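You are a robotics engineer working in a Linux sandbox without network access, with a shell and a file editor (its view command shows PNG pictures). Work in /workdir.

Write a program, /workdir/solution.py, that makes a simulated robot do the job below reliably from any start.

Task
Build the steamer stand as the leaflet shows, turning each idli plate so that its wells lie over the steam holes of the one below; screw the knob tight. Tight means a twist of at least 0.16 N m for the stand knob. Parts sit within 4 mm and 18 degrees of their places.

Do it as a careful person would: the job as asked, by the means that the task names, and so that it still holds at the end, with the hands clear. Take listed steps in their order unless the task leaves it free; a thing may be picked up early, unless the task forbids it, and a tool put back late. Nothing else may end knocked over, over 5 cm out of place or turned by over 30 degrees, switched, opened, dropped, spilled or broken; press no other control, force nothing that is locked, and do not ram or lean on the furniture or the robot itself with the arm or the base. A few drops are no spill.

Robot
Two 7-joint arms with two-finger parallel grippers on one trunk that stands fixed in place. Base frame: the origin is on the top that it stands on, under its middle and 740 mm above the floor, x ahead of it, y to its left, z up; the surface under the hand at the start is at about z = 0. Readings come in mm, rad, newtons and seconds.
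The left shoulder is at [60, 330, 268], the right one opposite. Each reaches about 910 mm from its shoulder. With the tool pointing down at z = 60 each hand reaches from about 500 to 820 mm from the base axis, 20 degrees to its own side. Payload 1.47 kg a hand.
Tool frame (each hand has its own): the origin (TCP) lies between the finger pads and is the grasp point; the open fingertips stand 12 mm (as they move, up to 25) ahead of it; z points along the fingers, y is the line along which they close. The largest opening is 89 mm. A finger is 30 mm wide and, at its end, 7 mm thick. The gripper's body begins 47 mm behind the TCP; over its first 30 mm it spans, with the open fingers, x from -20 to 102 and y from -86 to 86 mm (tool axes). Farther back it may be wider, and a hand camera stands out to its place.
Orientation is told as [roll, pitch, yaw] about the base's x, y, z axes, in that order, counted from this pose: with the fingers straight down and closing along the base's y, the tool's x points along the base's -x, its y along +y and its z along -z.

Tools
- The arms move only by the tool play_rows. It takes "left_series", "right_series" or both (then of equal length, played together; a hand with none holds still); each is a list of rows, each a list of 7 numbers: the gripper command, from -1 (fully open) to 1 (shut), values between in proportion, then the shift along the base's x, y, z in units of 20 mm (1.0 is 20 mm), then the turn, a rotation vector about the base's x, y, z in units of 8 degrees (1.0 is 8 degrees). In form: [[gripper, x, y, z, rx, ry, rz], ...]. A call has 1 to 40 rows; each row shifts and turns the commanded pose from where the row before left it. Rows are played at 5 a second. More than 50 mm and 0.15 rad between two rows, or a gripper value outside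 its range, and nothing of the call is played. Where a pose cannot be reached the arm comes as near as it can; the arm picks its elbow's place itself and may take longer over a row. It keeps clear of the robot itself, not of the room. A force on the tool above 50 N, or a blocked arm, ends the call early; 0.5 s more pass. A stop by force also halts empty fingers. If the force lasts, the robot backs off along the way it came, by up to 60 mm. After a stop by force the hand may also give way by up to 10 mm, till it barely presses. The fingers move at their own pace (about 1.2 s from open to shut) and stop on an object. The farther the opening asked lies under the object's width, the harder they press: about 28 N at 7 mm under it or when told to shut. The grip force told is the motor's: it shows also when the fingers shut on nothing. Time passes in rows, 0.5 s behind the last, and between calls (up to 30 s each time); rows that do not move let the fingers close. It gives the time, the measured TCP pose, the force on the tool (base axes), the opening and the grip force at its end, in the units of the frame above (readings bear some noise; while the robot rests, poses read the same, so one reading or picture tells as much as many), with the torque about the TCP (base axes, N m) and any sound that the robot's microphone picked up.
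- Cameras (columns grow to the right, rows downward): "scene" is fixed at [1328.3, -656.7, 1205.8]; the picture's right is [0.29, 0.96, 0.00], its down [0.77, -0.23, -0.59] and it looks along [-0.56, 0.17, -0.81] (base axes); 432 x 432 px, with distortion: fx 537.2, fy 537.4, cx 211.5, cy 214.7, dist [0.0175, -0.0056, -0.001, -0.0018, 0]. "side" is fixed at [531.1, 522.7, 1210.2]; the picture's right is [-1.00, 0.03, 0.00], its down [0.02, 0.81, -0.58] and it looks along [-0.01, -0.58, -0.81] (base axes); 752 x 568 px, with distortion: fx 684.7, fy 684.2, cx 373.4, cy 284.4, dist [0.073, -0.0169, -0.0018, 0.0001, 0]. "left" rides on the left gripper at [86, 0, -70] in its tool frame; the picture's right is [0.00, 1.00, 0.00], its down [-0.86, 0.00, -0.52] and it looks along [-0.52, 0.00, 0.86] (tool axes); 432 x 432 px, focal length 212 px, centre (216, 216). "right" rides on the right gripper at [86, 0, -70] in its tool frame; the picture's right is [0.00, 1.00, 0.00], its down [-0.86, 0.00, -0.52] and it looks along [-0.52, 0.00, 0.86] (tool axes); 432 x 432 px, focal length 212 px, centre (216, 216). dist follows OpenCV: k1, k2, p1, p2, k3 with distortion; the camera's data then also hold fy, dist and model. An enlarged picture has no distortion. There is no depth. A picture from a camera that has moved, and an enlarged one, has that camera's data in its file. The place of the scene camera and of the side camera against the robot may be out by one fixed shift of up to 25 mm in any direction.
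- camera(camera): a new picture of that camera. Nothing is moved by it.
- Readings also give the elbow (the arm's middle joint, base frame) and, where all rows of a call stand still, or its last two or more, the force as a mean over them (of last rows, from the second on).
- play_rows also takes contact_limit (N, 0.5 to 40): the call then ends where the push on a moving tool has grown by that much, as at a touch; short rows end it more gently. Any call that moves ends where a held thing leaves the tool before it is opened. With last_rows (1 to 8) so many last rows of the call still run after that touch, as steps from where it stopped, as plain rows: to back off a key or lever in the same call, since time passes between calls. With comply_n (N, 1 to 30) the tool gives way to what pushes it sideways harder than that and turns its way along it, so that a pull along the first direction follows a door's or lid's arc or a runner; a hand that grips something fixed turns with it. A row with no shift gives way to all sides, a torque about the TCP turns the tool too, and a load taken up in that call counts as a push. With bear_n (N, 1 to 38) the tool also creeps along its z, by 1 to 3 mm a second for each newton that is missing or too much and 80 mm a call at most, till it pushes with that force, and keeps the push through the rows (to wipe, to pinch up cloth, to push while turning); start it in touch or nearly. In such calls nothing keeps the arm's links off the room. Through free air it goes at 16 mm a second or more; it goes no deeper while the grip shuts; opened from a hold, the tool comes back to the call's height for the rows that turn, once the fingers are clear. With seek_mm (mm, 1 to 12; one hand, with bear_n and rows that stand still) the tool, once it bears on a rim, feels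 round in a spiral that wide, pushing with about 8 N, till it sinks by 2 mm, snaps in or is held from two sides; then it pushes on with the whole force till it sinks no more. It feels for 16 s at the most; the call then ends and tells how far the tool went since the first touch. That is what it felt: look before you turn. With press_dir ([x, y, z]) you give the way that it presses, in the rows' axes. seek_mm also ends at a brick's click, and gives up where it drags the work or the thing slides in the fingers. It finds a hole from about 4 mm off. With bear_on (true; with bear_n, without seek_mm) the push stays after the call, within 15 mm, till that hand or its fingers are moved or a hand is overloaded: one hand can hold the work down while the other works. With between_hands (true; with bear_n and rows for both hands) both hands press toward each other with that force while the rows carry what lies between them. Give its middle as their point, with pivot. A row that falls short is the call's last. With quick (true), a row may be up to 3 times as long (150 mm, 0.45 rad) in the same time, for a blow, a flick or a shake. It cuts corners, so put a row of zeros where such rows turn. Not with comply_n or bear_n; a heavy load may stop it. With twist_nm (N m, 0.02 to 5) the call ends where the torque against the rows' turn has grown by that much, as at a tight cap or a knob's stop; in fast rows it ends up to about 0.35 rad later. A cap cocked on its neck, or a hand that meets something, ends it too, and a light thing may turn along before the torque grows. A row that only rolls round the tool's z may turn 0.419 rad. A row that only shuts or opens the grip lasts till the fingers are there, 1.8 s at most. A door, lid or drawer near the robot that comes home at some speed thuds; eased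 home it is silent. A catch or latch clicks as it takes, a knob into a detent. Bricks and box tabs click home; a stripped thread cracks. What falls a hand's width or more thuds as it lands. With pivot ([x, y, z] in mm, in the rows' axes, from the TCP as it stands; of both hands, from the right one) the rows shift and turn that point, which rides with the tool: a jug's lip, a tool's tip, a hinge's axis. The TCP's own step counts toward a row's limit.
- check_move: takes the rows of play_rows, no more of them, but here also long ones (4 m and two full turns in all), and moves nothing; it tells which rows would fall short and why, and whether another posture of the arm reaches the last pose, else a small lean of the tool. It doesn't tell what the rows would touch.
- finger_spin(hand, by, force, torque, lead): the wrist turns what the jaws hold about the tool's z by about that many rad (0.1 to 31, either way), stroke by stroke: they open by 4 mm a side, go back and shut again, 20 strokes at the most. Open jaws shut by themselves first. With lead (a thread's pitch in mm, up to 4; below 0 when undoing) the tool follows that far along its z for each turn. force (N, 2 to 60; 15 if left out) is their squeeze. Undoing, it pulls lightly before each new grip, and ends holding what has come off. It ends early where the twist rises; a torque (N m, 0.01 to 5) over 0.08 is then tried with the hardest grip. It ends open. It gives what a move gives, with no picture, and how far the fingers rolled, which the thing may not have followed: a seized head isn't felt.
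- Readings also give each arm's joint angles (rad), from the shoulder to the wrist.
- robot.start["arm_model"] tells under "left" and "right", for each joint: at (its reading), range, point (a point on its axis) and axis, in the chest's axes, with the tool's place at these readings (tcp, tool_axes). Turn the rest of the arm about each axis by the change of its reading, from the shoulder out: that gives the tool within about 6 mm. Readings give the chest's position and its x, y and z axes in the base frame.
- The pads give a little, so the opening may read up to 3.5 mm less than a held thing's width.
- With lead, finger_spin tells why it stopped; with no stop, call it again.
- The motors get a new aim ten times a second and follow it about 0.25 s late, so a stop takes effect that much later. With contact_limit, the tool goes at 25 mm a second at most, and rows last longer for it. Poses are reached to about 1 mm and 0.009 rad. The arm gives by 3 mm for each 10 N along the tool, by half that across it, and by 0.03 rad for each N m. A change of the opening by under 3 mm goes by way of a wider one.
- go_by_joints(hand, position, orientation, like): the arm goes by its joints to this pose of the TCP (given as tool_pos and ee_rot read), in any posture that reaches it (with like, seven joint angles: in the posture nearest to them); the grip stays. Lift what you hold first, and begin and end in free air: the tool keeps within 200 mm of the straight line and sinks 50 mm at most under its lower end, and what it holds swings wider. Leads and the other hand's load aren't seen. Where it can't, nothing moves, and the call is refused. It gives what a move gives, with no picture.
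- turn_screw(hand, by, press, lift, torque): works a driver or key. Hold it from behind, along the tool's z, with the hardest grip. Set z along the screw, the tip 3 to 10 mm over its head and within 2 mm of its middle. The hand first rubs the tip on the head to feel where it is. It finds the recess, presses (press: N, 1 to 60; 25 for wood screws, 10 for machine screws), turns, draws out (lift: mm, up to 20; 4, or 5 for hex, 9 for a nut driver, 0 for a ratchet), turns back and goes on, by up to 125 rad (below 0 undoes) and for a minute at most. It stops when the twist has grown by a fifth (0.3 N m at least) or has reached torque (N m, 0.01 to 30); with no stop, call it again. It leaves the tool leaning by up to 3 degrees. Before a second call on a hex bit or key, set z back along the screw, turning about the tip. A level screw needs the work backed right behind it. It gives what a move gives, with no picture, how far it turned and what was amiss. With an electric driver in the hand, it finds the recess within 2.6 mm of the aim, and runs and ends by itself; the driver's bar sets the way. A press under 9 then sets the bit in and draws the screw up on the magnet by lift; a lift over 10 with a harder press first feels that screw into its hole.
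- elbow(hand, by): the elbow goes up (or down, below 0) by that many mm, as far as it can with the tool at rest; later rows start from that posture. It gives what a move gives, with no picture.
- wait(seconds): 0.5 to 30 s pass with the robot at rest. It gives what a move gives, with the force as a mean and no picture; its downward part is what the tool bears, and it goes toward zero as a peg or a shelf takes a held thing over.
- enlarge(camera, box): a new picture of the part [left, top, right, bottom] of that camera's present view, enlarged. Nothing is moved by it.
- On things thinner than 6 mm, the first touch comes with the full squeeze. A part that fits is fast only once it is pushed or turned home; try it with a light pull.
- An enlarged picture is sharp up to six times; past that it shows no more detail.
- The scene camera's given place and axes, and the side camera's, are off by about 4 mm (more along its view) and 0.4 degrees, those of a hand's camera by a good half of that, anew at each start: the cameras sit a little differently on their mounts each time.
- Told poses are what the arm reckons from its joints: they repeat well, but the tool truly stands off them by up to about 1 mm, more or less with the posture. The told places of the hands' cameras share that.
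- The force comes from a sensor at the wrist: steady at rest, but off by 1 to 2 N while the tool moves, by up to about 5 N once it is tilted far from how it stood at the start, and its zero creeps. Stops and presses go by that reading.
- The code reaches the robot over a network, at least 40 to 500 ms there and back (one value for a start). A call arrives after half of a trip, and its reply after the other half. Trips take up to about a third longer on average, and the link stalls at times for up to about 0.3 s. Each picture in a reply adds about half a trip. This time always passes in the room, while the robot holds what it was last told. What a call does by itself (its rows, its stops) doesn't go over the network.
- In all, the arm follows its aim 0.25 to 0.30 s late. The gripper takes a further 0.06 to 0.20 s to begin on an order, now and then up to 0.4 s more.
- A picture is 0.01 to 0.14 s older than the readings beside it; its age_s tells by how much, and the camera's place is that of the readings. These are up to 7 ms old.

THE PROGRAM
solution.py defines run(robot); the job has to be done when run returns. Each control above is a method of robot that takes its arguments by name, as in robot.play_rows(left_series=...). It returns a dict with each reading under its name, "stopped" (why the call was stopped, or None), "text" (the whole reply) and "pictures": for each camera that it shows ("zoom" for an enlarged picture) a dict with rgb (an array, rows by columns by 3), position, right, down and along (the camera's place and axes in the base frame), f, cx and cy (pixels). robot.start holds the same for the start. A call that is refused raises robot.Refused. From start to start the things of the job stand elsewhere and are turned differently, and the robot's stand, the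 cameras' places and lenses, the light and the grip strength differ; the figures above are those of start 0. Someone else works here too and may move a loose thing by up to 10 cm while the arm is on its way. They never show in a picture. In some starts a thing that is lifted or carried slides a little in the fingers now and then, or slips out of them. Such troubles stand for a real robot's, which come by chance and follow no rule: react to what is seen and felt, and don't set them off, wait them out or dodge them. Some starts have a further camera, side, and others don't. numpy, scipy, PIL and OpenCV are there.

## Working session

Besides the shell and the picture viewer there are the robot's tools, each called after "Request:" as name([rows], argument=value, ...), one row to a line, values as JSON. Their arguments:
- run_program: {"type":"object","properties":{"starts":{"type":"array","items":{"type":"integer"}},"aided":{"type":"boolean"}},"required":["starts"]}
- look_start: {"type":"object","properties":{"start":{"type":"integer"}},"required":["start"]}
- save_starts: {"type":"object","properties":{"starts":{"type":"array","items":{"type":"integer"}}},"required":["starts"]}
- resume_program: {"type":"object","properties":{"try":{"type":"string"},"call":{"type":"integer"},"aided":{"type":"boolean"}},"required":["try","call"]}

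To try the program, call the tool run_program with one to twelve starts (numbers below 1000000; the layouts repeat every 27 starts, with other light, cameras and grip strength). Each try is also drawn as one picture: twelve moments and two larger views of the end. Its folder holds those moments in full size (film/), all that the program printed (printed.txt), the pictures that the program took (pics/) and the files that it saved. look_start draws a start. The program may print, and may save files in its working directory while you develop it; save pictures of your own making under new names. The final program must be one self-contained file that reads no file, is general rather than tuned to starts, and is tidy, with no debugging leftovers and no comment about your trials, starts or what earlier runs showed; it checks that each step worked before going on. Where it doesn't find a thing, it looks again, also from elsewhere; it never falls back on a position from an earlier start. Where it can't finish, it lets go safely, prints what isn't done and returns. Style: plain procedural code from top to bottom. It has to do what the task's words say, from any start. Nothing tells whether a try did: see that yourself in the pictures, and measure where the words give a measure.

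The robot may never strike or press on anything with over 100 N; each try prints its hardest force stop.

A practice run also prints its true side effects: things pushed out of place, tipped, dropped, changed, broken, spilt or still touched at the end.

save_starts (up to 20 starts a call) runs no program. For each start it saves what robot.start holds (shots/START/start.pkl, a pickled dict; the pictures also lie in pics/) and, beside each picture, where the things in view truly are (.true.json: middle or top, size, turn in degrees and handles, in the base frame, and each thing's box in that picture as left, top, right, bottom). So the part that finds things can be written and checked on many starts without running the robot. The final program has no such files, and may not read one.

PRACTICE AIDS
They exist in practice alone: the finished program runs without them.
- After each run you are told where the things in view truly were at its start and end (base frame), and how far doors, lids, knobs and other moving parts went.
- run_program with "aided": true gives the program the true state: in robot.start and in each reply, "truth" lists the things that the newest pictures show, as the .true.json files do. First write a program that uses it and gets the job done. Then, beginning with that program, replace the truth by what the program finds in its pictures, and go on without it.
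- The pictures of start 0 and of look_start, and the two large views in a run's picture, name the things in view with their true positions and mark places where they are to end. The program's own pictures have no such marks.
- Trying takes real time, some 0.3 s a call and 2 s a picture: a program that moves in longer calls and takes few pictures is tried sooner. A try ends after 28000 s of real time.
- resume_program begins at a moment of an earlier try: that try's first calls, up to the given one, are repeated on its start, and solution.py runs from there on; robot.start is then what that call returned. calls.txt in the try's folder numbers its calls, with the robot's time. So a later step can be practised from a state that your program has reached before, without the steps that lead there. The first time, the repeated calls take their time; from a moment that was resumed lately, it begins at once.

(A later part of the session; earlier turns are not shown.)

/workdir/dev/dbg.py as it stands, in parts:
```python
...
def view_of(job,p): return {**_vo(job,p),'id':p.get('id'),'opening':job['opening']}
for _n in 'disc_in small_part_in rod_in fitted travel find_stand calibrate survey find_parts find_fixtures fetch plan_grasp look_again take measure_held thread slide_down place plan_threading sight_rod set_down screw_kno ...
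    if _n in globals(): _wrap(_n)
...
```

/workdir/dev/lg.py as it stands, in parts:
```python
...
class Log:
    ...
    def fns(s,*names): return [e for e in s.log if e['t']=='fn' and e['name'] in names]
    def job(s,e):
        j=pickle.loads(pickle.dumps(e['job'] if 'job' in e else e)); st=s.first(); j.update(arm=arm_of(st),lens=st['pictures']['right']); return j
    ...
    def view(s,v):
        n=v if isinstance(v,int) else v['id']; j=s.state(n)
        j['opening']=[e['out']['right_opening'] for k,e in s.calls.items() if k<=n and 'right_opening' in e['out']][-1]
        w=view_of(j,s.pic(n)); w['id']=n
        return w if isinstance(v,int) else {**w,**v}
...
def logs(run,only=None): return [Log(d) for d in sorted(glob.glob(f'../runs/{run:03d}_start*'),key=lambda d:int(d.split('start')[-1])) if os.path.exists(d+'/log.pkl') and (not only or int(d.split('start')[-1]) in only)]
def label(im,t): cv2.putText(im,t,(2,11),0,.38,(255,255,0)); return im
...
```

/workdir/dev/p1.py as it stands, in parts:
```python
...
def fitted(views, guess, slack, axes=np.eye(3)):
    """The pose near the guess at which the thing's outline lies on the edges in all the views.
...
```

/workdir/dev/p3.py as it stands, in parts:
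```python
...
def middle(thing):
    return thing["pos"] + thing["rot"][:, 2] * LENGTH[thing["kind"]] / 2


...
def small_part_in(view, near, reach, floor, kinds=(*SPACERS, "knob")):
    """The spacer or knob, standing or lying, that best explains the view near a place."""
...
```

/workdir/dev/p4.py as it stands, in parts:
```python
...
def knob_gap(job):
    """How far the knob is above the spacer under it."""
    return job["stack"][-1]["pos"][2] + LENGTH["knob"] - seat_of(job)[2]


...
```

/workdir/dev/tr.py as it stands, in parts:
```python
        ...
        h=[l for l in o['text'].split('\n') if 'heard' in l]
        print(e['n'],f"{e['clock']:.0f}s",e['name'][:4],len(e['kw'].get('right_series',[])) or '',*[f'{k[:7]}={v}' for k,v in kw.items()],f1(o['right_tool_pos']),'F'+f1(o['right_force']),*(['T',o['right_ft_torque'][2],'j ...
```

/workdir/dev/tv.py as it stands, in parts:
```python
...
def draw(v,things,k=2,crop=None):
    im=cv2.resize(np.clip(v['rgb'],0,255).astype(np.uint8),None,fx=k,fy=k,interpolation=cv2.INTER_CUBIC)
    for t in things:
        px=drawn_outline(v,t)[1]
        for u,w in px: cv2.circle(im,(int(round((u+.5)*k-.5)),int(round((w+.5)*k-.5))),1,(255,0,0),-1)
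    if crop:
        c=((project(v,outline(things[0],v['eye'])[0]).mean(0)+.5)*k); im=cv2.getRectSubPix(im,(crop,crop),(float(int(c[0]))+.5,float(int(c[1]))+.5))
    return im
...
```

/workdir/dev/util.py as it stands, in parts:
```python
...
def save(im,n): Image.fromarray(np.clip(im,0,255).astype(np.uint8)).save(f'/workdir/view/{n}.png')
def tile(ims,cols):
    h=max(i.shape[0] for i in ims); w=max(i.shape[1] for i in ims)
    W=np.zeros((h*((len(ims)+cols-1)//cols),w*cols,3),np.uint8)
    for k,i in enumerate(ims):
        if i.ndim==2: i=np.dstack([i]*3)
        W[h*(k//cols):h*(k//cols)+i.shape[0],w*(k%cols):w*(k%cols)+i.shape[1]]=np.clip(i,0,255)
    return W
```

Request:
run_program(starts=[109,112,114,115,120,129])

```text
start 109: the program ran to its end; ended at 681 s after 420 calls; force stops 0; side effects: none; picture: runs/019_start109/film.png
truly, at the start (base frame, mm): steamer stand middle [520.0, -357.0, 107.0], turned 135.0 degrees; dhokla pan middle [844.0, -521.0, 23.0], turned -79.0 degrees; short spacer middle [727.0, -340.0, 19.0], turned -135.0 degrees; dhokla pan middle [685.0, -741.0, 23.0], turned -39.0 degrees; long spacer middle [734.0, -417.0, 25.0], turned -165.0 degrees; idli plate middle [570.0, -532.0, 24.0], turned 141.0 degrees; long spacer middle [435.0, -481.0, 13.0], turned -167.0 degrees; idli plate middle [327.0, -291.0, 24.0], turned -8.0 degrees; long spacer middle [619.0, -218.0, 13.0], turned -14.0 degrees; idli plate middle [169.0, -170.0, 24.0], turned 56.0 degrees; long spacer middle [445.0, -36.0, 25.0], turned -142.0 degrees; idli plate middle [274.0, 16.0, 21.0], turned -136.0 degrees; short spacer middle [435.0, -213.0, 19.0], turned 71.0 degrees; stand knob middle [425.0, -422.0, 13.0], turned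 -89.0 degrees; plate board middle [343.0, -159.0, 6.0], turned 135.0 degrees; steamer stand leaflet middle [308.0, -636.0, 133.0], turned 127.0 degrees
truly, at the end (base frame, mm): steamer stand middle [521.0, -357.0, 107.0], turned 135.0 degrees; dhokla pan middle [521.0, -357.0, 61.0], turned -78.0 degrees; short spacer middle [521.0, -358.0, 193.0], turned -128.0 degrees; dhokla pan middle [521.0, -357.0, 25.0], turned -38.0 degrees; long spacer middle [522.0, -357.0, 170.0], turned -157.0 degrees; idli plate middle [521.0, -357.0, 126.0], turned 165.0 degrees; long spacer middle [521.0, -357.0, 85.0], turned 171.0 degrees; idli plate middle [520.0, -358.0, 155.0], turned -15.0 degrees; long spacer middle [522.0, -357.0, 113.0], turned -8.0 degrees; idli plate middle [521.0, -358.0, 183.0], turned 46.0 degrees; long spacer middle [521.0, -357.0, 142.0], turned -149.0 degrees; idli plate middle [521.0, -357.0, 98.0], turned -135.0 degrees; short spacer middle [521.0, -357.0, 43.0], turned 93.0 degrees; stand knob middle [470.0, -108.0, 25.0], turned 5.0 degrees; plate board middle [343.0, -159.0, 6.0], turned 135.0 degrees
Not done: putting on the knob.
22survey 78fetch 81take 87measur 91survey 401add_pa 411set_do 413set_do
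clock 681.2 calls 420 cpu 58

start 112: the program ran to its end; ended at 904 s after 457 calls; force stops 0; side effects: none; picture: runs/019_start112/film.png
truly, at the start (base frame, mm): steamer stand middle [520.0, -286.0, 107.0], turned 135.0 degrees; dhokla pan middle [824.0, -452.0, 23.0], turned 40.0 degrees; short spacer middle [497.0, -397.0, 7.0], turned 65.0 degrees; dhokla pan middle [701.0, -657.0, 23.0], turned -106.0 degrees; long spacer middle [641.0, -281.0, 8.0], turned 49.0 degrees; idli plate middle [590.0, -478.0, 24.0], turned 146.0 degrees; long spacer middle [425.0, -354.0, 13.0], turned -155.0 degrees; idli plate middle [332.0, -239.0, 24.0], turned 63.0 degrees; long spacer middle [641.0, -342.0, 25.0], turned 3.0 degrees; idli plate middle [223.0, -88.0, 24.0], turned -130.0 degrees; long spacer middle [553.0, -151.0, 8.0], turned 51.0 degrees; idli plate middle [343.0, 32.0, 24.0], turned 160.0 degrees; short spacer middle [527.0, -81.0, 19.0], turned -4.0 degrees; stand knob middle [429.0, -89.0, 25.0], turned 125.0 degrees; steamer stand leaflet middle [301.0, -530.0, 133.0], turned 134.0 degrees; plate board middle [343.0, -88.0, 6.0], turned 135.0 degrees
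truly, at the end (base frame, mm): steamer stand middle [520.0, -289.0, 107.0], turned 135.0 degrees; dhokla pan middle [520.0, -289.0, 61.0], turned 39.0 degrees; short spacer middle [519.0, -289.0, 43.0], turned 103.0 degrees; dhokla pan middle [520.0, -289.0, 25.0], turned -107.0 degrees; long spacer middle [520.0, -288.0, 170.0], turned 27.0 degrees; idli plate middle [520.0, -290.0, 155.0], turned 165.0 degrees; long spacer middle [520.0, -290.0, 85.0], turned -149.0 degrees; idli plate middle [520.0, -289.0, 183.0], turned 106.0 degrees; long spacer middle [520.0, -290.0, 113.0], turned -3.0 degrees; idli plate middle [520.0, -289.0, 126.0], turned -135.0 degrees; long spacer middle [520.0, -290.0, 142.0], turned 46.0 degrees; idli plate middle [520.0, -290.0, 98.0], turned 165.0 degrees; short spacer middle [520.0, -289.0, 193.0], turned 4.0 degrees; stand knob middle [520.0, -289.0, 214.0], turned 127.0 degrees; plate board middle [343.0, -88.0, 6.0], turned 135.0 degrees; steamer stand leaflet middle [301.0, -530.0, 133.0], turned 134.0 degrees
The knob is tight, at 0.25 N m.
The steamer stand is built.
22survey
clock 903.9 calls 457 cpu 33

start 114: the program ran to its end; ended at 842 s after 471 calls; force stops 0; side effects: none; picture: runs/019_start114/film.png
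truly, at the start (base frame, mm): steamer stand middle [610.0, -264.0, 107.0], turned -39.0 degrees; dhokla pan middle [880.0, -544.0, 23.0], turned 178.0 degrees; short spacer middle [728.0, -570.0, 19.0], turned 96.0 degrees; dhokla pan middle [664.0, -727.0, 21.0], turned 63.0 degrees; long spacer middle [826.0, -379.0, 13.0], turned -68.0 degrees; idli plate middle [560.0, -525.0, 24.0], turned 173.0 degrees; long spacer middle [682.0, -305.0, 8.0], turned 44.0 degrees; idli plate middle [391.0, -302.0, 24.0], turned -135.0 degrees; long spacer middle [468.0, -380.0, 13.0], turned -123.0 degrees; idli plate middle [183.0, -149.0, 24.0], turned 135.0 degrees; long spacer middle [221.0, -275.0, 25.0], turned 34.0 degrees; idli plate middle [278.0, 17.0, 22.0], turned -123.0 degrees; short spacer middle [518.0, -131.0, 19.0], turned 90.0 degrees; stand knob middle [378.0, -447.0, 13.0], turned -59.0 degrees; steamer stand leaflet middle [282.0, -567.0, 133.0], turned 132.0 degrees; plate board middle [331.0, -164.0, 6.0], turned 132.0 degrees
truly, at the end (base frame, mm): steamer stand middle [614.0, -261.0, 107.0], turned -44.0 degrees; dhokla pan middle [615.0, -262.0, 61.0], turned 173.0 degrees; short spacer middle [614.0, -261.0, 193.0], turned 98.0 degrees; dhokla pan middle [615.0, -262.0, 25.0], turned 56.0 degrees; long spacer middle [615.0, -261.0, 142.0], turned -66.0 degrees; idli plate middle [614.0, -261.0, 126.0], turned 160.0 degrees; long spacer middle [615.0, -261.0, 85.0], turned 114.0 degrees; idli plate middle [615.0, -261.0, 98.0], turned -141.0 degrees; long spacer middle [615.0, -262.0, 113.0], turned -125.0 degrees; idli plate middle [615.0, -261.0, 183.0], turned 160.0 degrees; long spacer middle [615.0, -261.0, 170.0], turned 19.0 degrees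; idli plate middle [614.0, -261.0, 155.0], turned -140.0 degrees; short spacer middle [615.0, -262.0, 43.0], turned 83.0 degrees; stand knob middle [614.0, -261.0, 214.0], turned 47.0 degrees; plate board middle [331.0, -164.0, 6.0], turned 132.0 degrees
The knob is tight, at 0.26 N m.
The steamer stand is built.
20survey 72set_do
clock 841.7 calls 471 cpu 40

start 115: the program ran to its end; ended at 678 s after 482 calls; force stops 0; side effects: none; picture: runs/019_start115/film.png
truly, at the start (base frame, mm): steamer stand middle [455.0, -425.0, 107.0], turned -49.0 degrees; dhokla pan middle [863.0, -591.0, 23.0], turned 147.0 degrees; short spacer middle [773.0, -400.0, 19.0], turned -171.0 degrees; dhokla pan middle [729.0, -734.0, 23.0], turned -141.0 degrees; long spacer middle [712.0, -466.0, 25.0], turned 123.0 degrees; idli plate middle [585.0, -543.0, 24.0], turned 140.0 degrees; long spacer middle [627.0, -310.0, 13.0], turned 136.0 degrees; idli plate middle [343.0, -279.0, 24.0], turned -175.0 degrees; long spacer middle [610.0, -338.0, 13.0], turned 48.0 degrees; idli plate middle [223.0, -159.0, 24.0], turned -130.0 degrees; long spacer middle [612.0, -230.0, 13.0], turned 51.0 degrees; idli plate middle [368.0, -18.0, 24.0], turned 29.0 degrees; short spacer middle [694.0, -248.0, 7.0], turned -46.0 degrees; stand knob middle [561.0, -201.0, 17.0], turned 46.0 degrees; steamer stand leaflet middle [259.0, -580.0, 133.0], turned 131.0 degrees; plate board middle [343.0, -159.0, 6.0], turned 135.0 degrees
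truly, at the end (base frame, mm): steamer stand middle [458.0, -422.0, 107.0], turned -49.0 degrees; dhokla pan middle [458.0, -421.0, 61.0], turned 147.0 degrees; short spacer middle [458.0, -421.0, 193.0], turned -162.0 degrees; dhokla pan middle [458.0, -422.0, 25.0], turned -138.0 degrees; long spacer middle [458.0, -421.0, 170.0], turned 130.0 degrees; idli plate middle [459.0, -421.0, 126.0], turned 90.0 degrees; long spacer middle [459.0, -422.0, 113.0], turned 136.0 degrees; idli plate middle [458.0, -421.0, 155.0], turned 150.0 degrees; long spacer middle [458.0, -421.0, 142.0], turned 60.0 degrees; idli plate middle [458.0, -421.0, 183.0], turned -150.0 degrees; long spacer middle [458.0, -421.0, 85.0], turned 58.0 degrees; idli plate middle [458.0, -421.0, 98.0], turned 30.0 degrees; short spacer middle [458.0, -421.0, 43.0], turned -39.0 degrees; stand knob middle [561.0, -201.0, 17.0], turned 46.0 degrees; plate board middle [343.0, -159.0, 6.0], turned 135.0 degrees
Not done: putting on the knob.
22survey 361add_pa 361fetch 369survey 376fetch 384survey 391fetch 399survey 406fetch 414survey 421fetch 429survey 436fetch 444survey 451fetch 459survey 466fetch 474survey
clock 678.1 calls 482 cpu 46

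start 120: the program ran to its end; ended at 698 s after 464 calls; force stops 0; side effects: none; picture: runs/019_start120/film.png
truly, at the start (base frame, mm): steamer stand middle [516.0, -373.0, 107.0], turned 133.0 degrees; dhokla pan middle [873.0, -545.0, 23.0], turned -101.0 degrees; short spacer middle [787.0, -347.0, 8.0], turned 120.0 degrees; dhokla pan middle [722.0, -684.0, 23.0], turned -129.0 degrees; long spacer middle [689.0, -429.0, 25.0], turned 37.0 degrees; idli plate middle [607.0, -519.0, 24.0], turned -118.0 degrees; long spacer middle [507.0, -198.0, 25.0], turned -44.0 degrees; idli plate middle [336.0, -278.0, 24.0], turned -136.0 degrees; long spacer middle [671.0, -210.0, 13.0], turned 158.0 degrees; idli plate middle [133.0, -174.0, 24.0], turned 161.0 degrees; long spacer middle [417.0, -415.0, 13.0], turned 69.0 degrees; idli plate middle [317.0, 27.0, 24.0], turned -113.0 degrees; short spacer middle [653.0, -288.0, 7.0], turned 126.0 degrees; stand knob middle [383.0, -123.0, 25.0], turned -39.0 degrees; steamer stand leaflet middle [296.0, -610.0, 133.0], turned 133.0 degrees; plate board middle [324.0, -157.0, 6.0], turned 135.0 degrees
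truly, at the end (base frame, mm): steamer stand middle [514.0, -380.0, 107.0], turned 131.0 degrees; dhokla pan middle [514.0, -380.0, 61.0], turned -104.0 degrees; short spacer middle [513.0, -380.0, 193.0], turned 46.0 degrees; dhokla pan middle [514.0, -380.0, 25.0], turned -133.0 degrees; long spacer middle [514.0, -379.0, 142.0], turned 43.0 degrees; idli plate middle [514.0, -380.0, 155.0], turned -122.0 degrees; long spacer middle [513.0, -380.0, 170.0], turned -40.0 degrees; idli plate middle [513.0, -380.0, 126.0], turned 178.0 degrees; long spacer middle [513.0, -380.0, 113.0], turned 148.0 degrees; idli plate middle [513.0, -380.0, 183.0], turned 179.0 degrees; long spacer middle [513.0, -379.0, 85.0], turned 119.0 degrees; idli plate middle [513.0, -380.0, 98.0], turned -122.0 degrees; short spacer middle [513.0, -379.0, 43.0], turned 131.0 degrees; stand knob middle [514.0, -380.0, 214.0], turned 9.0 degrees; plate board middle [324.0, -157.0, 6.0], turned 135.0 degrees
The knob is tight, at 0.29 N m.
The steamer stand is built.
22survey 352set_do
clock 697.9 calls 464 cpu 36

start 129: the program ran to its end; ended at 796 s after 455 calls; force stops 0; side effects: none; picture: runs/019_start129/film.png
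truly, at the start (base frame, mm): steamer stand middle [555.0, -251.0, 107.0], turned 135.0 degrees; dhokla pan middle [931.0, -401.0, 23.0], turned -40.0 degrees; short spacer middle [687.0, -137.0, 7.0], turned -87.0 degrees; dhokla pan middle [833.0, -576.0, 22.0], turned -154.0 degrees; long spacer middle [754.0, -426.0, 25.0], turned 84.0 degrees; idli plate middle [607.0, -449.0, 24.0], turned 125.0 degrees; long spacer middle [694.0, -183.0, 13.0], turned 118.0 degrees; idli plate middle [378.0, -167.0, 24.0], turned -174.0 degrees; long spacer middle [629.0, -194.0, 13.0], turned 176.0 degrees; idli plate middle [255.0, -49.0, 24.0], turned -129.0 degrees; long spacer middle [646.0, -85.0, 13.0], turned -8.0 degrees; idli plate middle [512.0, -11.0, 24.0], turned -155.0 degrees; short spacer middle [622.0, -140.0, 7.0], turned -5.0 degrees; stand knob middle [704.0, -270.0, 25.0], turned -60.0 degrees; steamer stand leaflet middle [361.0, -524.0, 133.0], turned 142.0 degrees; plate board middle [376.0, -47.0, 6.0], turned 136.0 degrees
truly, at the end (base frame, mm): steamer stand middle [557.0, -246.0, 107.0], turned 133.0 degrees; dhokla pan middle [558.0, -245.0, 61.0], turned -41.0 degrees; short spacer middle [557.0, -245.0, 193.0], turned -108.0 degrees; dhokla pan middle [557.0, -245.0, 25.0], turned -156.0 degrees; long spacer middle [558.0, -245.0, 170.0], turned 88.0 degrees; idli plate middle [558.0, -245.0, 126.0], turned 148.0 degrees; long spacer middle [557.0, -245.0, 113.0], turned 123.0 degrees; idli plate middle [557.0, -245.0, 183.0], turned 147.0 degrees; long spacer middle [557.0, -245.0, 85.0], turned 177.0 degrees; idli plate middle [556.0, -245.0, 155.0], turned -153.0 degrees; long spacer middle [557.0, -245.0, 142.0], turned -17.0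 degrees; idli plate middle [557.0, -245.0, 98.0], turned -152.0 degrees; short spacer middle [557.0, -245.0, 43.0], turned 1.0 degrees; stand knob middle [557.0, -246.0, 214.0], turned 38.0 degrees; steamer stand leaflet middle [361.0, -524.0, 133.0], turned 142.0 degrees; plate board middle [376.0, -47.0, 6.0], turned 136.0 degrees
The knob is tight, at 0.25 N m.
The steamer stand is built.
22survey
clock 796.2 calls 455 cpu 36
```

```bash
cd /workdir/dev; python tr.py 19 109 76 92 | cut -c1-130; python tr.py 19 109 401 420 | cut -c1-130; python tr.py 19 115 361 384 f | cut -c1-130
```

```text
76 109s go_b  (522.4,-329.7,295.4) F(0.2,-0.2,-0.2) o 16.7 
  76 part_on_seat pan (521.1,-356.6,14.2) tilt 1 s0.77 
77 enlarge
  77 rod_in tip (520.9,-357.4,-0.7) tilt 0 s0.71 
78 enlarge
  78 disc_in pan (521.1,-356.6,14.2) tilt 1 s0.77 
  78 add_part True cpu8
  78 rise True 
  78 fetch False 
  78 plan_grasp short (434.5,-212.3,12.0) cost 144 open 31 lean 40 
79 112s play 1 (522.1,-329.7,295.3) F(-0.2,-0.1,-0.4) o 30.8 
80 114s go_b  (434.5,-207.0,149.5) F(-0.2,0.0,-0.3) o 30.8 
  80 look_again True 
81 enlarge
  81 small_part_in short (435.0,-212.7,10.9) tilt 0 s0.89 
  81 plan_grasp short (435.0,-211.7,12.0) cost 144 open 31 lean 40 
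  81 take False 
82 116s play 5 (434.9,-206.3,74.8) F(0.0,0.0,-0.3) o 30.8 
83 119s play 9 contact=6 (434.4,-206.4,44.3) F(0.0,-0.2,-0.2) o 30.8 
84 120s play 1 (434.3,-206.4,44.3) F(0.2,-0.1,-0.1) o 0.0 
85 122s play 1 (434.3,-206.4,44.3) F(0.1,-0.2,-0.4) o 30.8 
86 124s play 5 (435.6,-206.0,74.6) F(-0.1,-0.5,-0.5) o 30.8 
87 126s play 5 (434.8,-205.7,149.6) F(-0.3,-0.1,-0.9) o 30.8 
  87 measure_held False 
  87 look_round None cpu7
  87 rise True 
88 127s play 1 (434.9,-205.7,149.4) F(-0.3,0.1,-0.7) T 0.01 j7 -0.667 o 88.9 
  88 find_stand True 
89 130s go_b  (504.8,-264.8,351.8) F(-0.4,-0.1,-0.3) o 88.9 
90 camera
91 enlarge
  91 rod_in tip (520.7,-356.5,0.1) tilt 0 s0.85 
  91 survey None cpu7
92 132s go_b  (505.0,-264.7,351.8) F(-0.2,0.1,-0.5) o 88.9 
401 enlarge
  401 add_part False cpu17
  401 rise True 
  401 fetch True 
  401 plan_grasp knob (425.3,-421.8,-0.0) cost 140 open 47 lean 15 
402 631s play 1 (547.2,-359.0,315.0) F(0.3,-0.2,0.0) o 46.7 
403 634s go_b  (427.4,-428.0,320.3) F(0.5,0.0,-0.4) o 47.1 
404 636s go_b  (421.1,-426.1,138.9) F(0.4,-0.1,-0.1) T 0.03 j7 1.703 o 46.7 
  404 look_again True 
405 enlarge
  405 small_part_in knob (425.4,-421.3,-0.5) tilt 0 s0.69 
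  405 plan_grasp knob (425.2,-421.4,-0.0) cost 135 open 47 lean 15 
  405 take True 
406 638s play 5 (421.3,-425.8,64.3) F(0.3,-0.3,-0.1) T 0.04 j7 1.515 o 46.7 
407 641s play 9 contact=6 (421.3,-425.8,34.1) F(0.3,-0.4,-0.1) T 0.03 j7 1.41 o 46.7 
408 642s play 1 (420.9,-425.9,33.9) F(0.4,-0.3,0.1) o 31.5 
  408 rise True 
409 645s play 7 (421.3,-426.1,119.1) F(0.3,-0.4,-0.1) o 31.5 
410 646s play 2 (422.0,-425.3,138.6) F(0.5,0.1,-0.1) o 31.5 
  410 measure_held True 
411 enlarge
  411 plan_threading None 
  411 set_down None cpu15
  411 rise True 
412 664s play 8 (421.2,-425.4,238.7) F(0.2,-0.4,-0.4) o 31.5 
413 667s go_b  (311.6,-71.4,354.0) F(0.7,-0.1,-0.4) o 31.5 
  413 set_down None 
414 669s go_b  (474.2,-112.0,116.1) F(0.5,0.1,-0.4) o 31.5 
  414 measure_held True 
415 enlarge
416 674s play 15 contact=5 (473.9,-112.4,50.0) F(0.5,-0.2,0.3) o 31.5 
417 676s play 9 contact=2.5 (474.0,-111.8,45.2) F(0.3,-0.2,0.0) o 31.5 stopped in row 8 (right hand): the force on the tool change
  417 let_go None 
418 677s play 1 (474.0,-111.9,45.2) F(0.2,-0.1,0.0) T -0.01 j7 0.845 o 43.3 
  418 rise True 
419 680s play 7 (474.3,-112.1,125.1) F(0.4,-0.4,-0.2) T -0.01 j7 0.918 o 43.3 
420 681s go_b  (505.4,-265.5,352.7) F(0.1,-0.4,0.4) o 43.3 
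  361 add_part False cpu15
  361 rise True 
  361 fetch False 
  361 plan_grasp knob (552.1,-190.9,16.3) cost 183 open 47 lean 32 
  363 look_again False 
  364 look_round None 
  364 rise True 
  365 find_stand True 
  368 rod_in tip (459.0,-421.3,0.0) tilt 0 s0.79 
  369 survey None 
  376 rise True 
  376 fetch False 
  376 plan_grasp knob (552.0,-191.0,16.3) cost 183 open 47 lean 32 
  378 look_again False 
  379 look_round None 
  379 rise True 
  380 find_stand True 
  383 rod_in tip (458.8,-421.2,0.0) tilt 0 s0.78 
  384 survey None 
```

View /workdir/runs/019_start109/film.png

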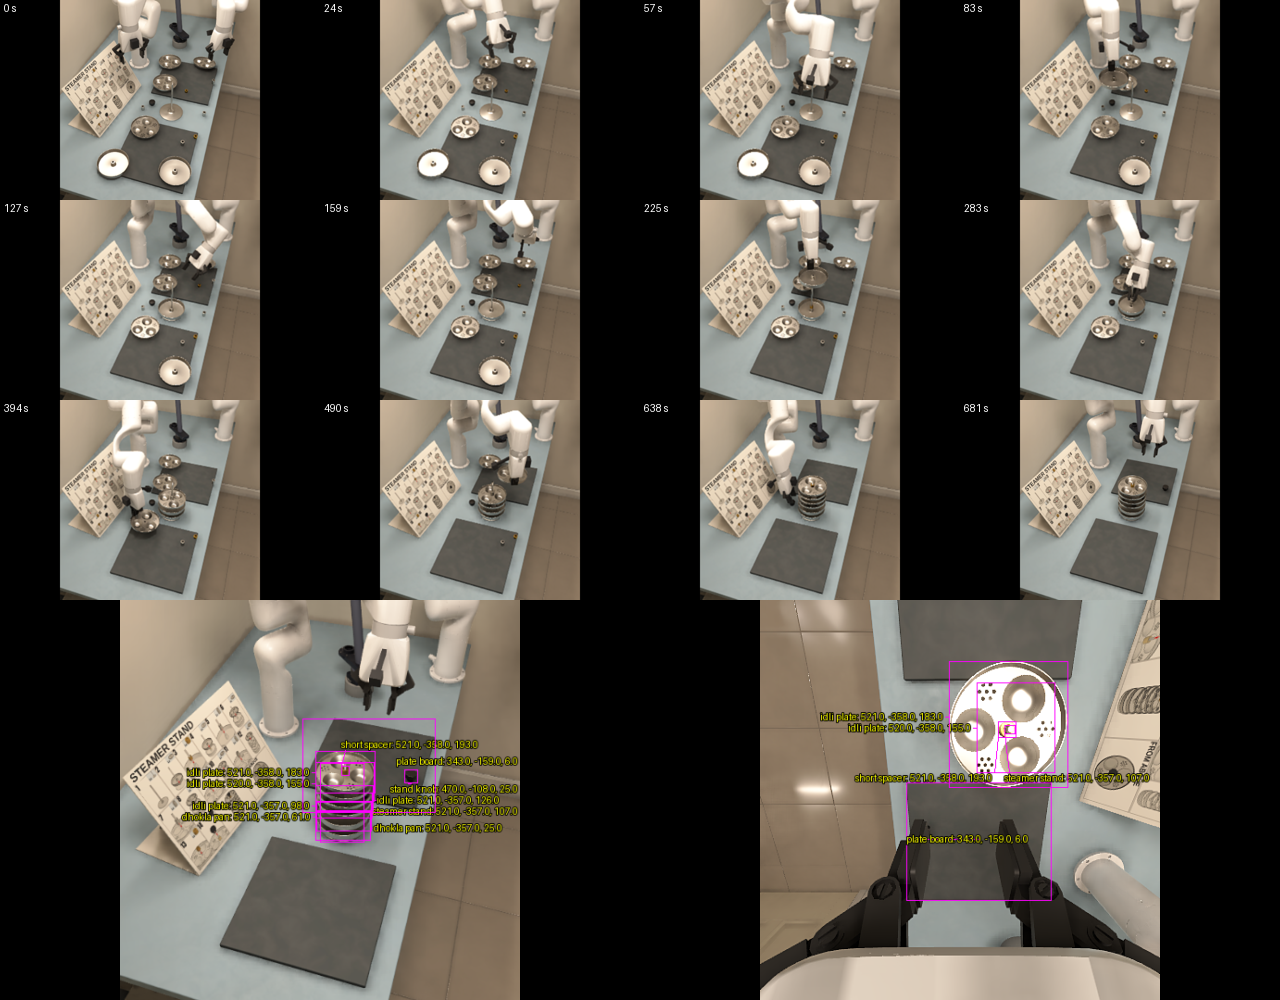

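```bash
cd /workdir/dev && cat > t22.py <<'E'
from lg import *
L=logs(19,[115])[0]; ims=[]
for e in L.fns('small_part_in'):
    if e['out']['kind']=='knob' and e['n']<380 and e['out']['score']>.2:
        v=L.view(e['args'][0]); o=e['out']; print(e['n'],round(o['score'],2),middle(o),o['rot'][:,2])
        f=fitted([v],o,[3,3,3,10,10,10]); print('   free',round(f['score'],2),middle(f),f['rot'][:,2])
        w=dict(v,rgb=255*(v['rgb']/255)**.5)
        ims+=[label(draw(w,[o],2,440),str(e['n']))]
save(tile(ims,3),'a')
E
python t22.py; grep -A12 '"stand knob"' ../shots/7/pics/*scene.true.json | tr -d ' \n' | cut -c1-300
```

```text
30 0.31 [ 555.97 -505.38   19.33] [-0.  0.  1.]
   free 0.33 [ 555.98 -505.46   19.53] [-0.    0.02  1.  ]
31 0.65 [ 561.43 -201.41   22.51] [ 0.73 -0.68 -0.  ]
   free 0.76 [ 561.36 -201.41   22.55] [ 0.73 -0.69 -0.02]
34 0.42 [ 555.31 -208.6    22.27] [ 0.78 -0.62 -0.  ]
   free 0.48 [ 555.04 -208.27   21.93] [ 0.78 -0.63 -0.03]
38 0.3 [ 607.31 -488.53   19.09] [0. 0. 1.]
   free 0.3 [ 607.16 -488.53   18.95] [ 0.01 -0.01  1.  ]
39 0.34 [ 541.21 -573.94   18.56] [ 0. -0.  1.]
   free 0.35 [ 541.28 -573.95   18.33] [-0.02 -0.01  1.  ]
41 0.29 [ 499.17 -519.64   18.87] [0. 0. 1.]
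   free 0.37 [ 499.3  -519.84   19.25] [0.01 0.02 1.  ]
46 0.31 [ 339.92 -357.33   19.14] [ 0. -0.  1.]
   free 0.32 [ 339.9  -357.32   19.08] [ 0. -0.  1.]
49 0.39 [ 543.85 -194.63   19.21] [-0.  0.  1.]
   free 0.39 [ 543.88 -194.67   19.35] [-0.01  0.01  1.  ]
364 0.34 [ 562.16 -201.15   17.53] [ 0.71 -0.7   0.  ]
   free 0.48 [ 562.27 -201.47   17.85] [ 0.73 -0.68  0.01]
372 0.61 [ 561.33 -201.36   22.22] [ 0.73 -0.68 -0.  ]
   free 0.76 [ 561.33 -201.48   22.24] [ 0.73 -0.69 -0.03]
379 0.36 [ 560.45 -200.55   15.91] [ 0.78 -0.62 -0.  ]
   free 0.48 [ 560.95 -200.46   16.04] [ 0.76 -0.65  0.02]
{"time_s":0.0,"things":[{"name":"steamerstand","centre":[455.0,-425.0,107.0],"size":[124.0,124.0,214.0],"yaw":-49.0,"tilt":0,"foot_top_z":[0.0,214.0],"box":[185,142,229,220]},{"name":"dhoklapan","centre":[863.0,-591.0,23.0],"size":[140.0,140.0,22.0],"yaw":147.0,"tilt":0,"foot_top_z":[12.0,34.0],"box
```

View /workdir/view/a.png

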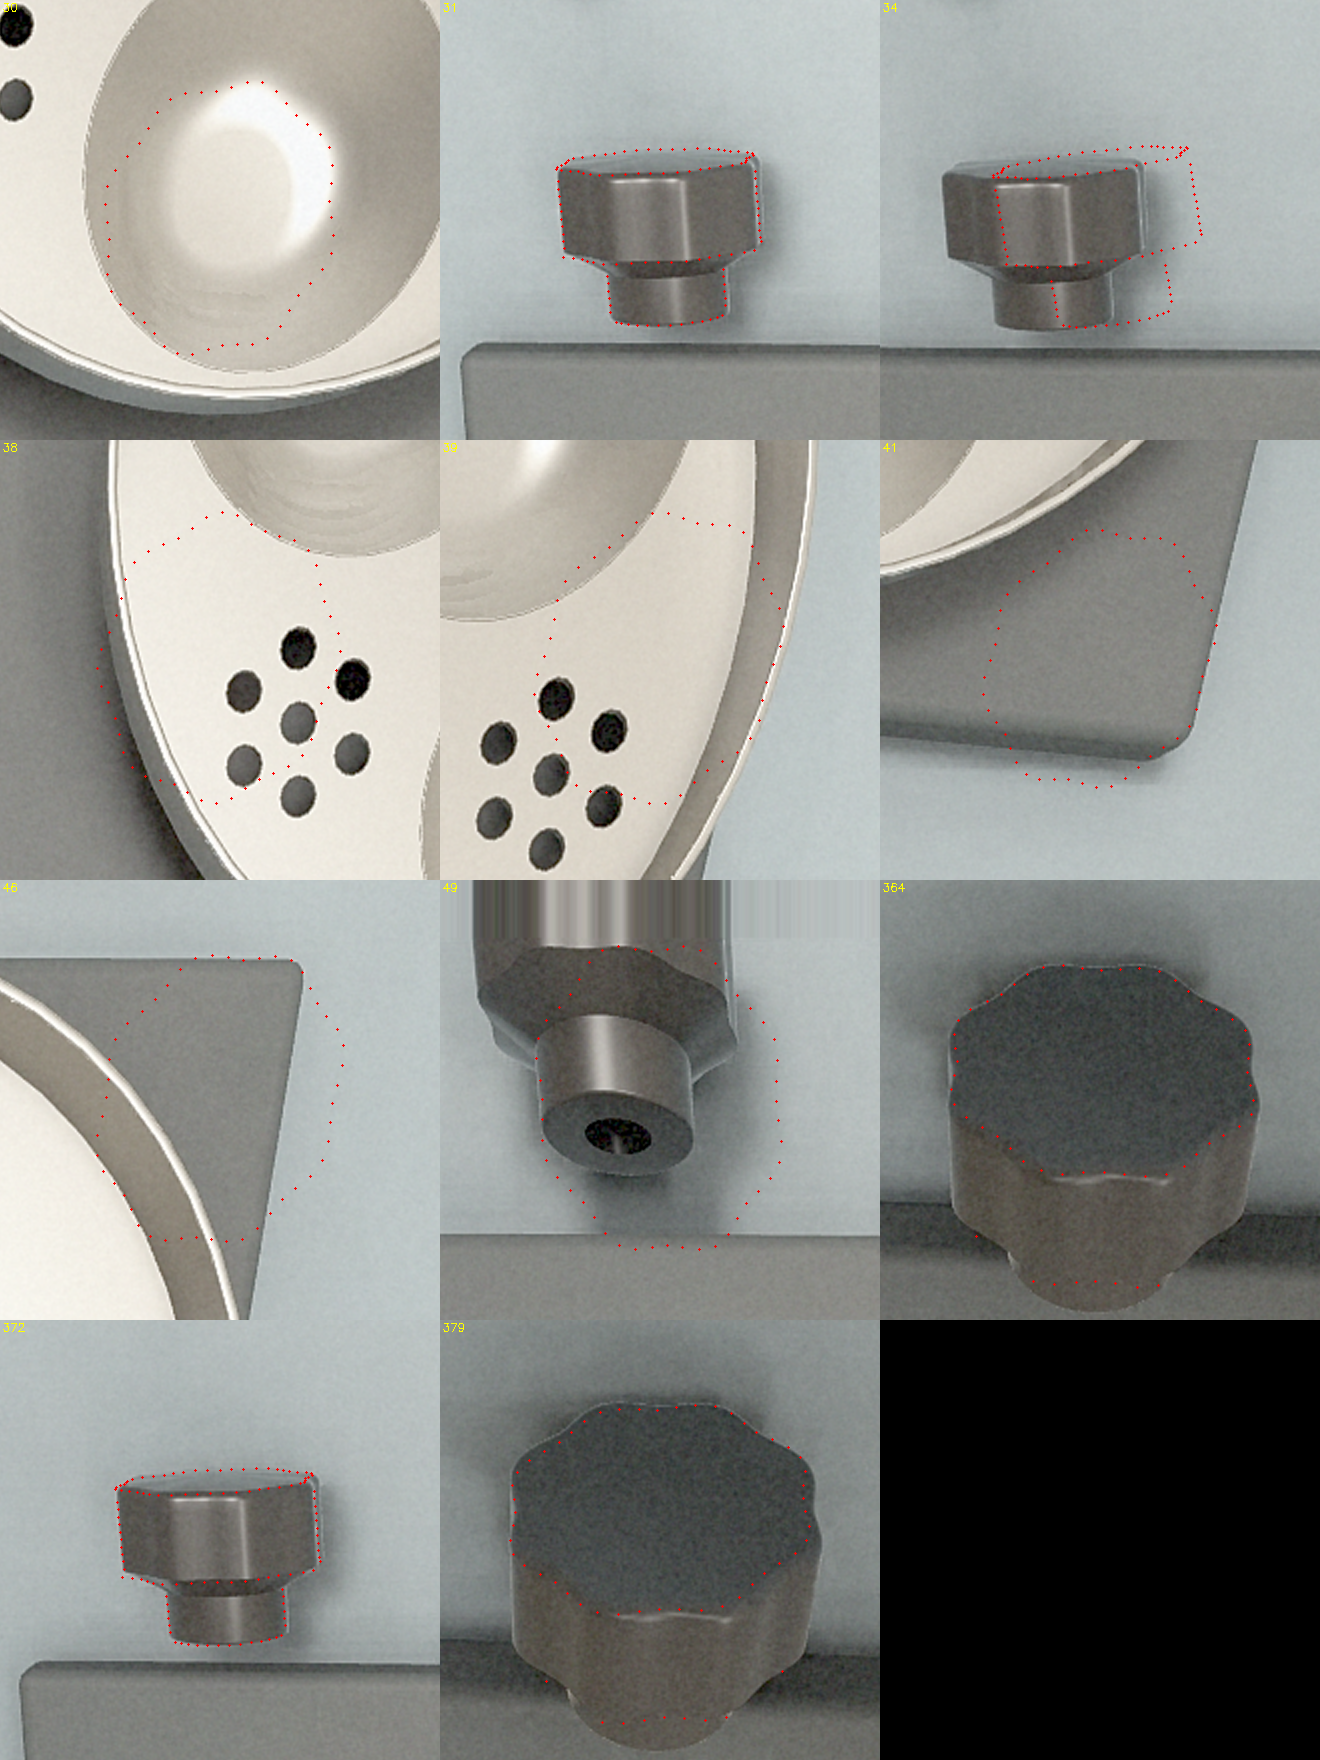

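```bash
cd /workdir/dev && cat > st.py <<'E'
from lg import *
import collections
# score margins and forces over runs
S=collections.defaultdict(list)
for run in map(int,sys.argv[1:]):
  for L in logs(run):
    for i,e in enumerate(L.log):
        if e['t']!='fn': continue
        sub=lambda *names:[x for x in L.log[i+1:] if x['t']=='fn' and x['name'] in names and e['n']<x['n']<=e['end']]
        tag=f"{L.name}:{e['end']}"
        if e['name']=='look_again':
            k=e['args'][1]['kind']; x=sub('small_part_in','disc_in')
            if x: S['again '+k].append((x[0]['out']['score'],tag))
        if e['name']=='measure_held' and e['end']>e['n']:
            x=sub('fitted')[:8]; S['held '+x[0]['out']['kind']].append((max(y['out']['score'] for y in x),tag))
        if e['name']=='sight_rod': S['rod']+=[(x['out']['score'],tag) for x in sub('rod_in')]
        if e['name']=='part_on_seat': S['seat '+e['args'][1]].append((e['out']['score'] if e['out'] else 0,tag))
        if e['name']=='sight_knob': S['sightknob']+=[(x['out']['score'],tag) for x in sub('knob_in')]
    F=[(np.linalg.norm(e['out']['right_force']),n) for n,e in L.calls.items() if 'right_force' in e['out'] and 'bear_n' not in e['kw']]
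    snd=[(n,l[:50]) for n,e in L.calls.items() for l in e['out'].get('text','').split('\n') if 'heard' in l or 'sound' in l]
    j=L.job(L.end)
    print(L.name,'maxF %.1f@%d'%max(F),snd,'gap %.1f'%knob_gap(j) if len(j['stack'])==14 else '')
for k,v in sorted(S.items()):
    v.sort(); print(k,len(v),'med %.2f'%v[len(v)//2][0],' '.join(f'{s:.2f}({t})' for s,t in v[:3]))
E
python st.py 19; cat > t23.py <<'E'
from lg import *
L=logs(19,[115])[0]
def shrink(v,k):
    return dict(v,rgb=cv2.resize(v['rgb'],None,fx=k,fy=k,interpolation=cv2.INTER_AREA),clear=cv2.resize(v['clear'],None,fx=k,fy=k,interpolation=cv2.INTER_NEAREST),f=v['f']*k,centre=(v['centre']+.5)*k-.5)
for e in L.fns('look_again')[-4:]:
    t=e['args'][1]; v=L.view(e['end'])
    for k in (1,.6,.5):
        o=small_part_in(shrink(v,k),middle(t),12,0,['knob']); f=fitted([shrink(v,k)],o,[3,3,1,3,3,5]); print(k,round(o['score'],2),round(f['score'],2),middle(f),f['rot'][:,2],end=' | ')
    print()
E
python t23.py
```

```text
109 maxF 3.1@357 [] 
112 maxF 3.2@423 [] gap 1.3
114 maxF 2.3@451 [] gap 2.0
115 maxF 2.3@101 [] 
120 maxF 4.5@378 [] gap 3.4
129 maxF 3.0@401 [] gap 1.6
again idli 24 med 0.76 0.53(112:321) 0.67(109:201) 0.69(109:304)
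again knob 13 med 0.36 0.33(115:439) 0.34(115:409) 0.34(115:394)
again long 25 med 0.73 0.61(109:329) 0.63(112:187) 0.64(120:243)
again pan 12 med 0.77 0.69(129:112) 0.72(115:109) 0.73(114:132)
again short 14 med 0.88 0.69(120:361) 0.73(120:346) 0.73(129:345)
held idli 72 med 0.75 0.63(120:233) 0.65(120:229) 0.65(109:310)
held knob 14 med 0.64 0.55(109:411) 0.58(109:415) 0.60(120:397)
held long 74 med 0.71 0.41(120:145) 0.51(120:301) 0.54(120:306)
held pan 36 med 0.67 0.61(129:127) 0.61(129:123) 0.62(112:125)
held short 38 med 0.77 0.55(120:352) 0.64(114:112) 0.65(120:354)
rod 152 med 0.79 0.58(109:364) 0.58(120:150) 0.59(120:73)
seat idli 24 med 0.73 0.62(112:184) 0.64(109:326) 0.65(112:235)
seat knob 4 med 0.70 0.64(114:408) 0.68(112:395) 0.70(120:406)
seat long 24 med 0.74 0.65(112:159) 0.69(112:210) 0.70(114:334)
seat pan 12 med 0.75 0.71(115:131) 0.72(129:134) 0.72(114:154)
seat short 12 med 0.72 0.67(109:148) 0.67(115:106) 0.68(114:385)
sightknob 16 med 0.66 0.61(112:456) 0.62(120:463) 0.62(120:411)
1 0.36 0.41 [ 560.95 -201.05   16.76] [ 0.77 -0.63  0.01] | 0.6 0.43 0.46 [ 561.55 -201.04   16.99] [ 0.69 -0.73  0.  ] | 0.5 0.46 0.5 [ 561.54 -201.02   16.93] [ 0.69 -0.72  0.  ] | 
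1 0.33 0.47 [ 561.   -200.55   16.21] [ 0.76 -0.65  0.02] | 0.6 0.41 0.45 [ 561.39 -200.97   16.97] [ 0.69 -0.73  0.01] | 0.5 0.46 0.5 [ 561.43 -200.95   16.98] [ 0.69 -0.72  0.  ] | 
1 0.38 0.45 [ 561.63 -201.07   17.08] [ 0.73 -0.68  0.01] | 0.6 0.44 0.49 [ 561.46 -201.12   16.93] [ 0.7  -0.72  0.01] | 0.5 0.48 0.51 [ 561.43 -201.13   16.9 ] [ 0.7  -0.72  0.  ] | 
1 0.35 0.47 [ 561.15 -200.84   16.38] [ 0.76 -0.65  0.01] | 0.6 0.43 0.49 [ 561.63 -201.16   17.04] [ 0.7  -0.72  0.01] | 0.5 0.46 0.5 [ 561.62 -201.14   17.05] [ 0.69 -0.72  0.01] | 
```

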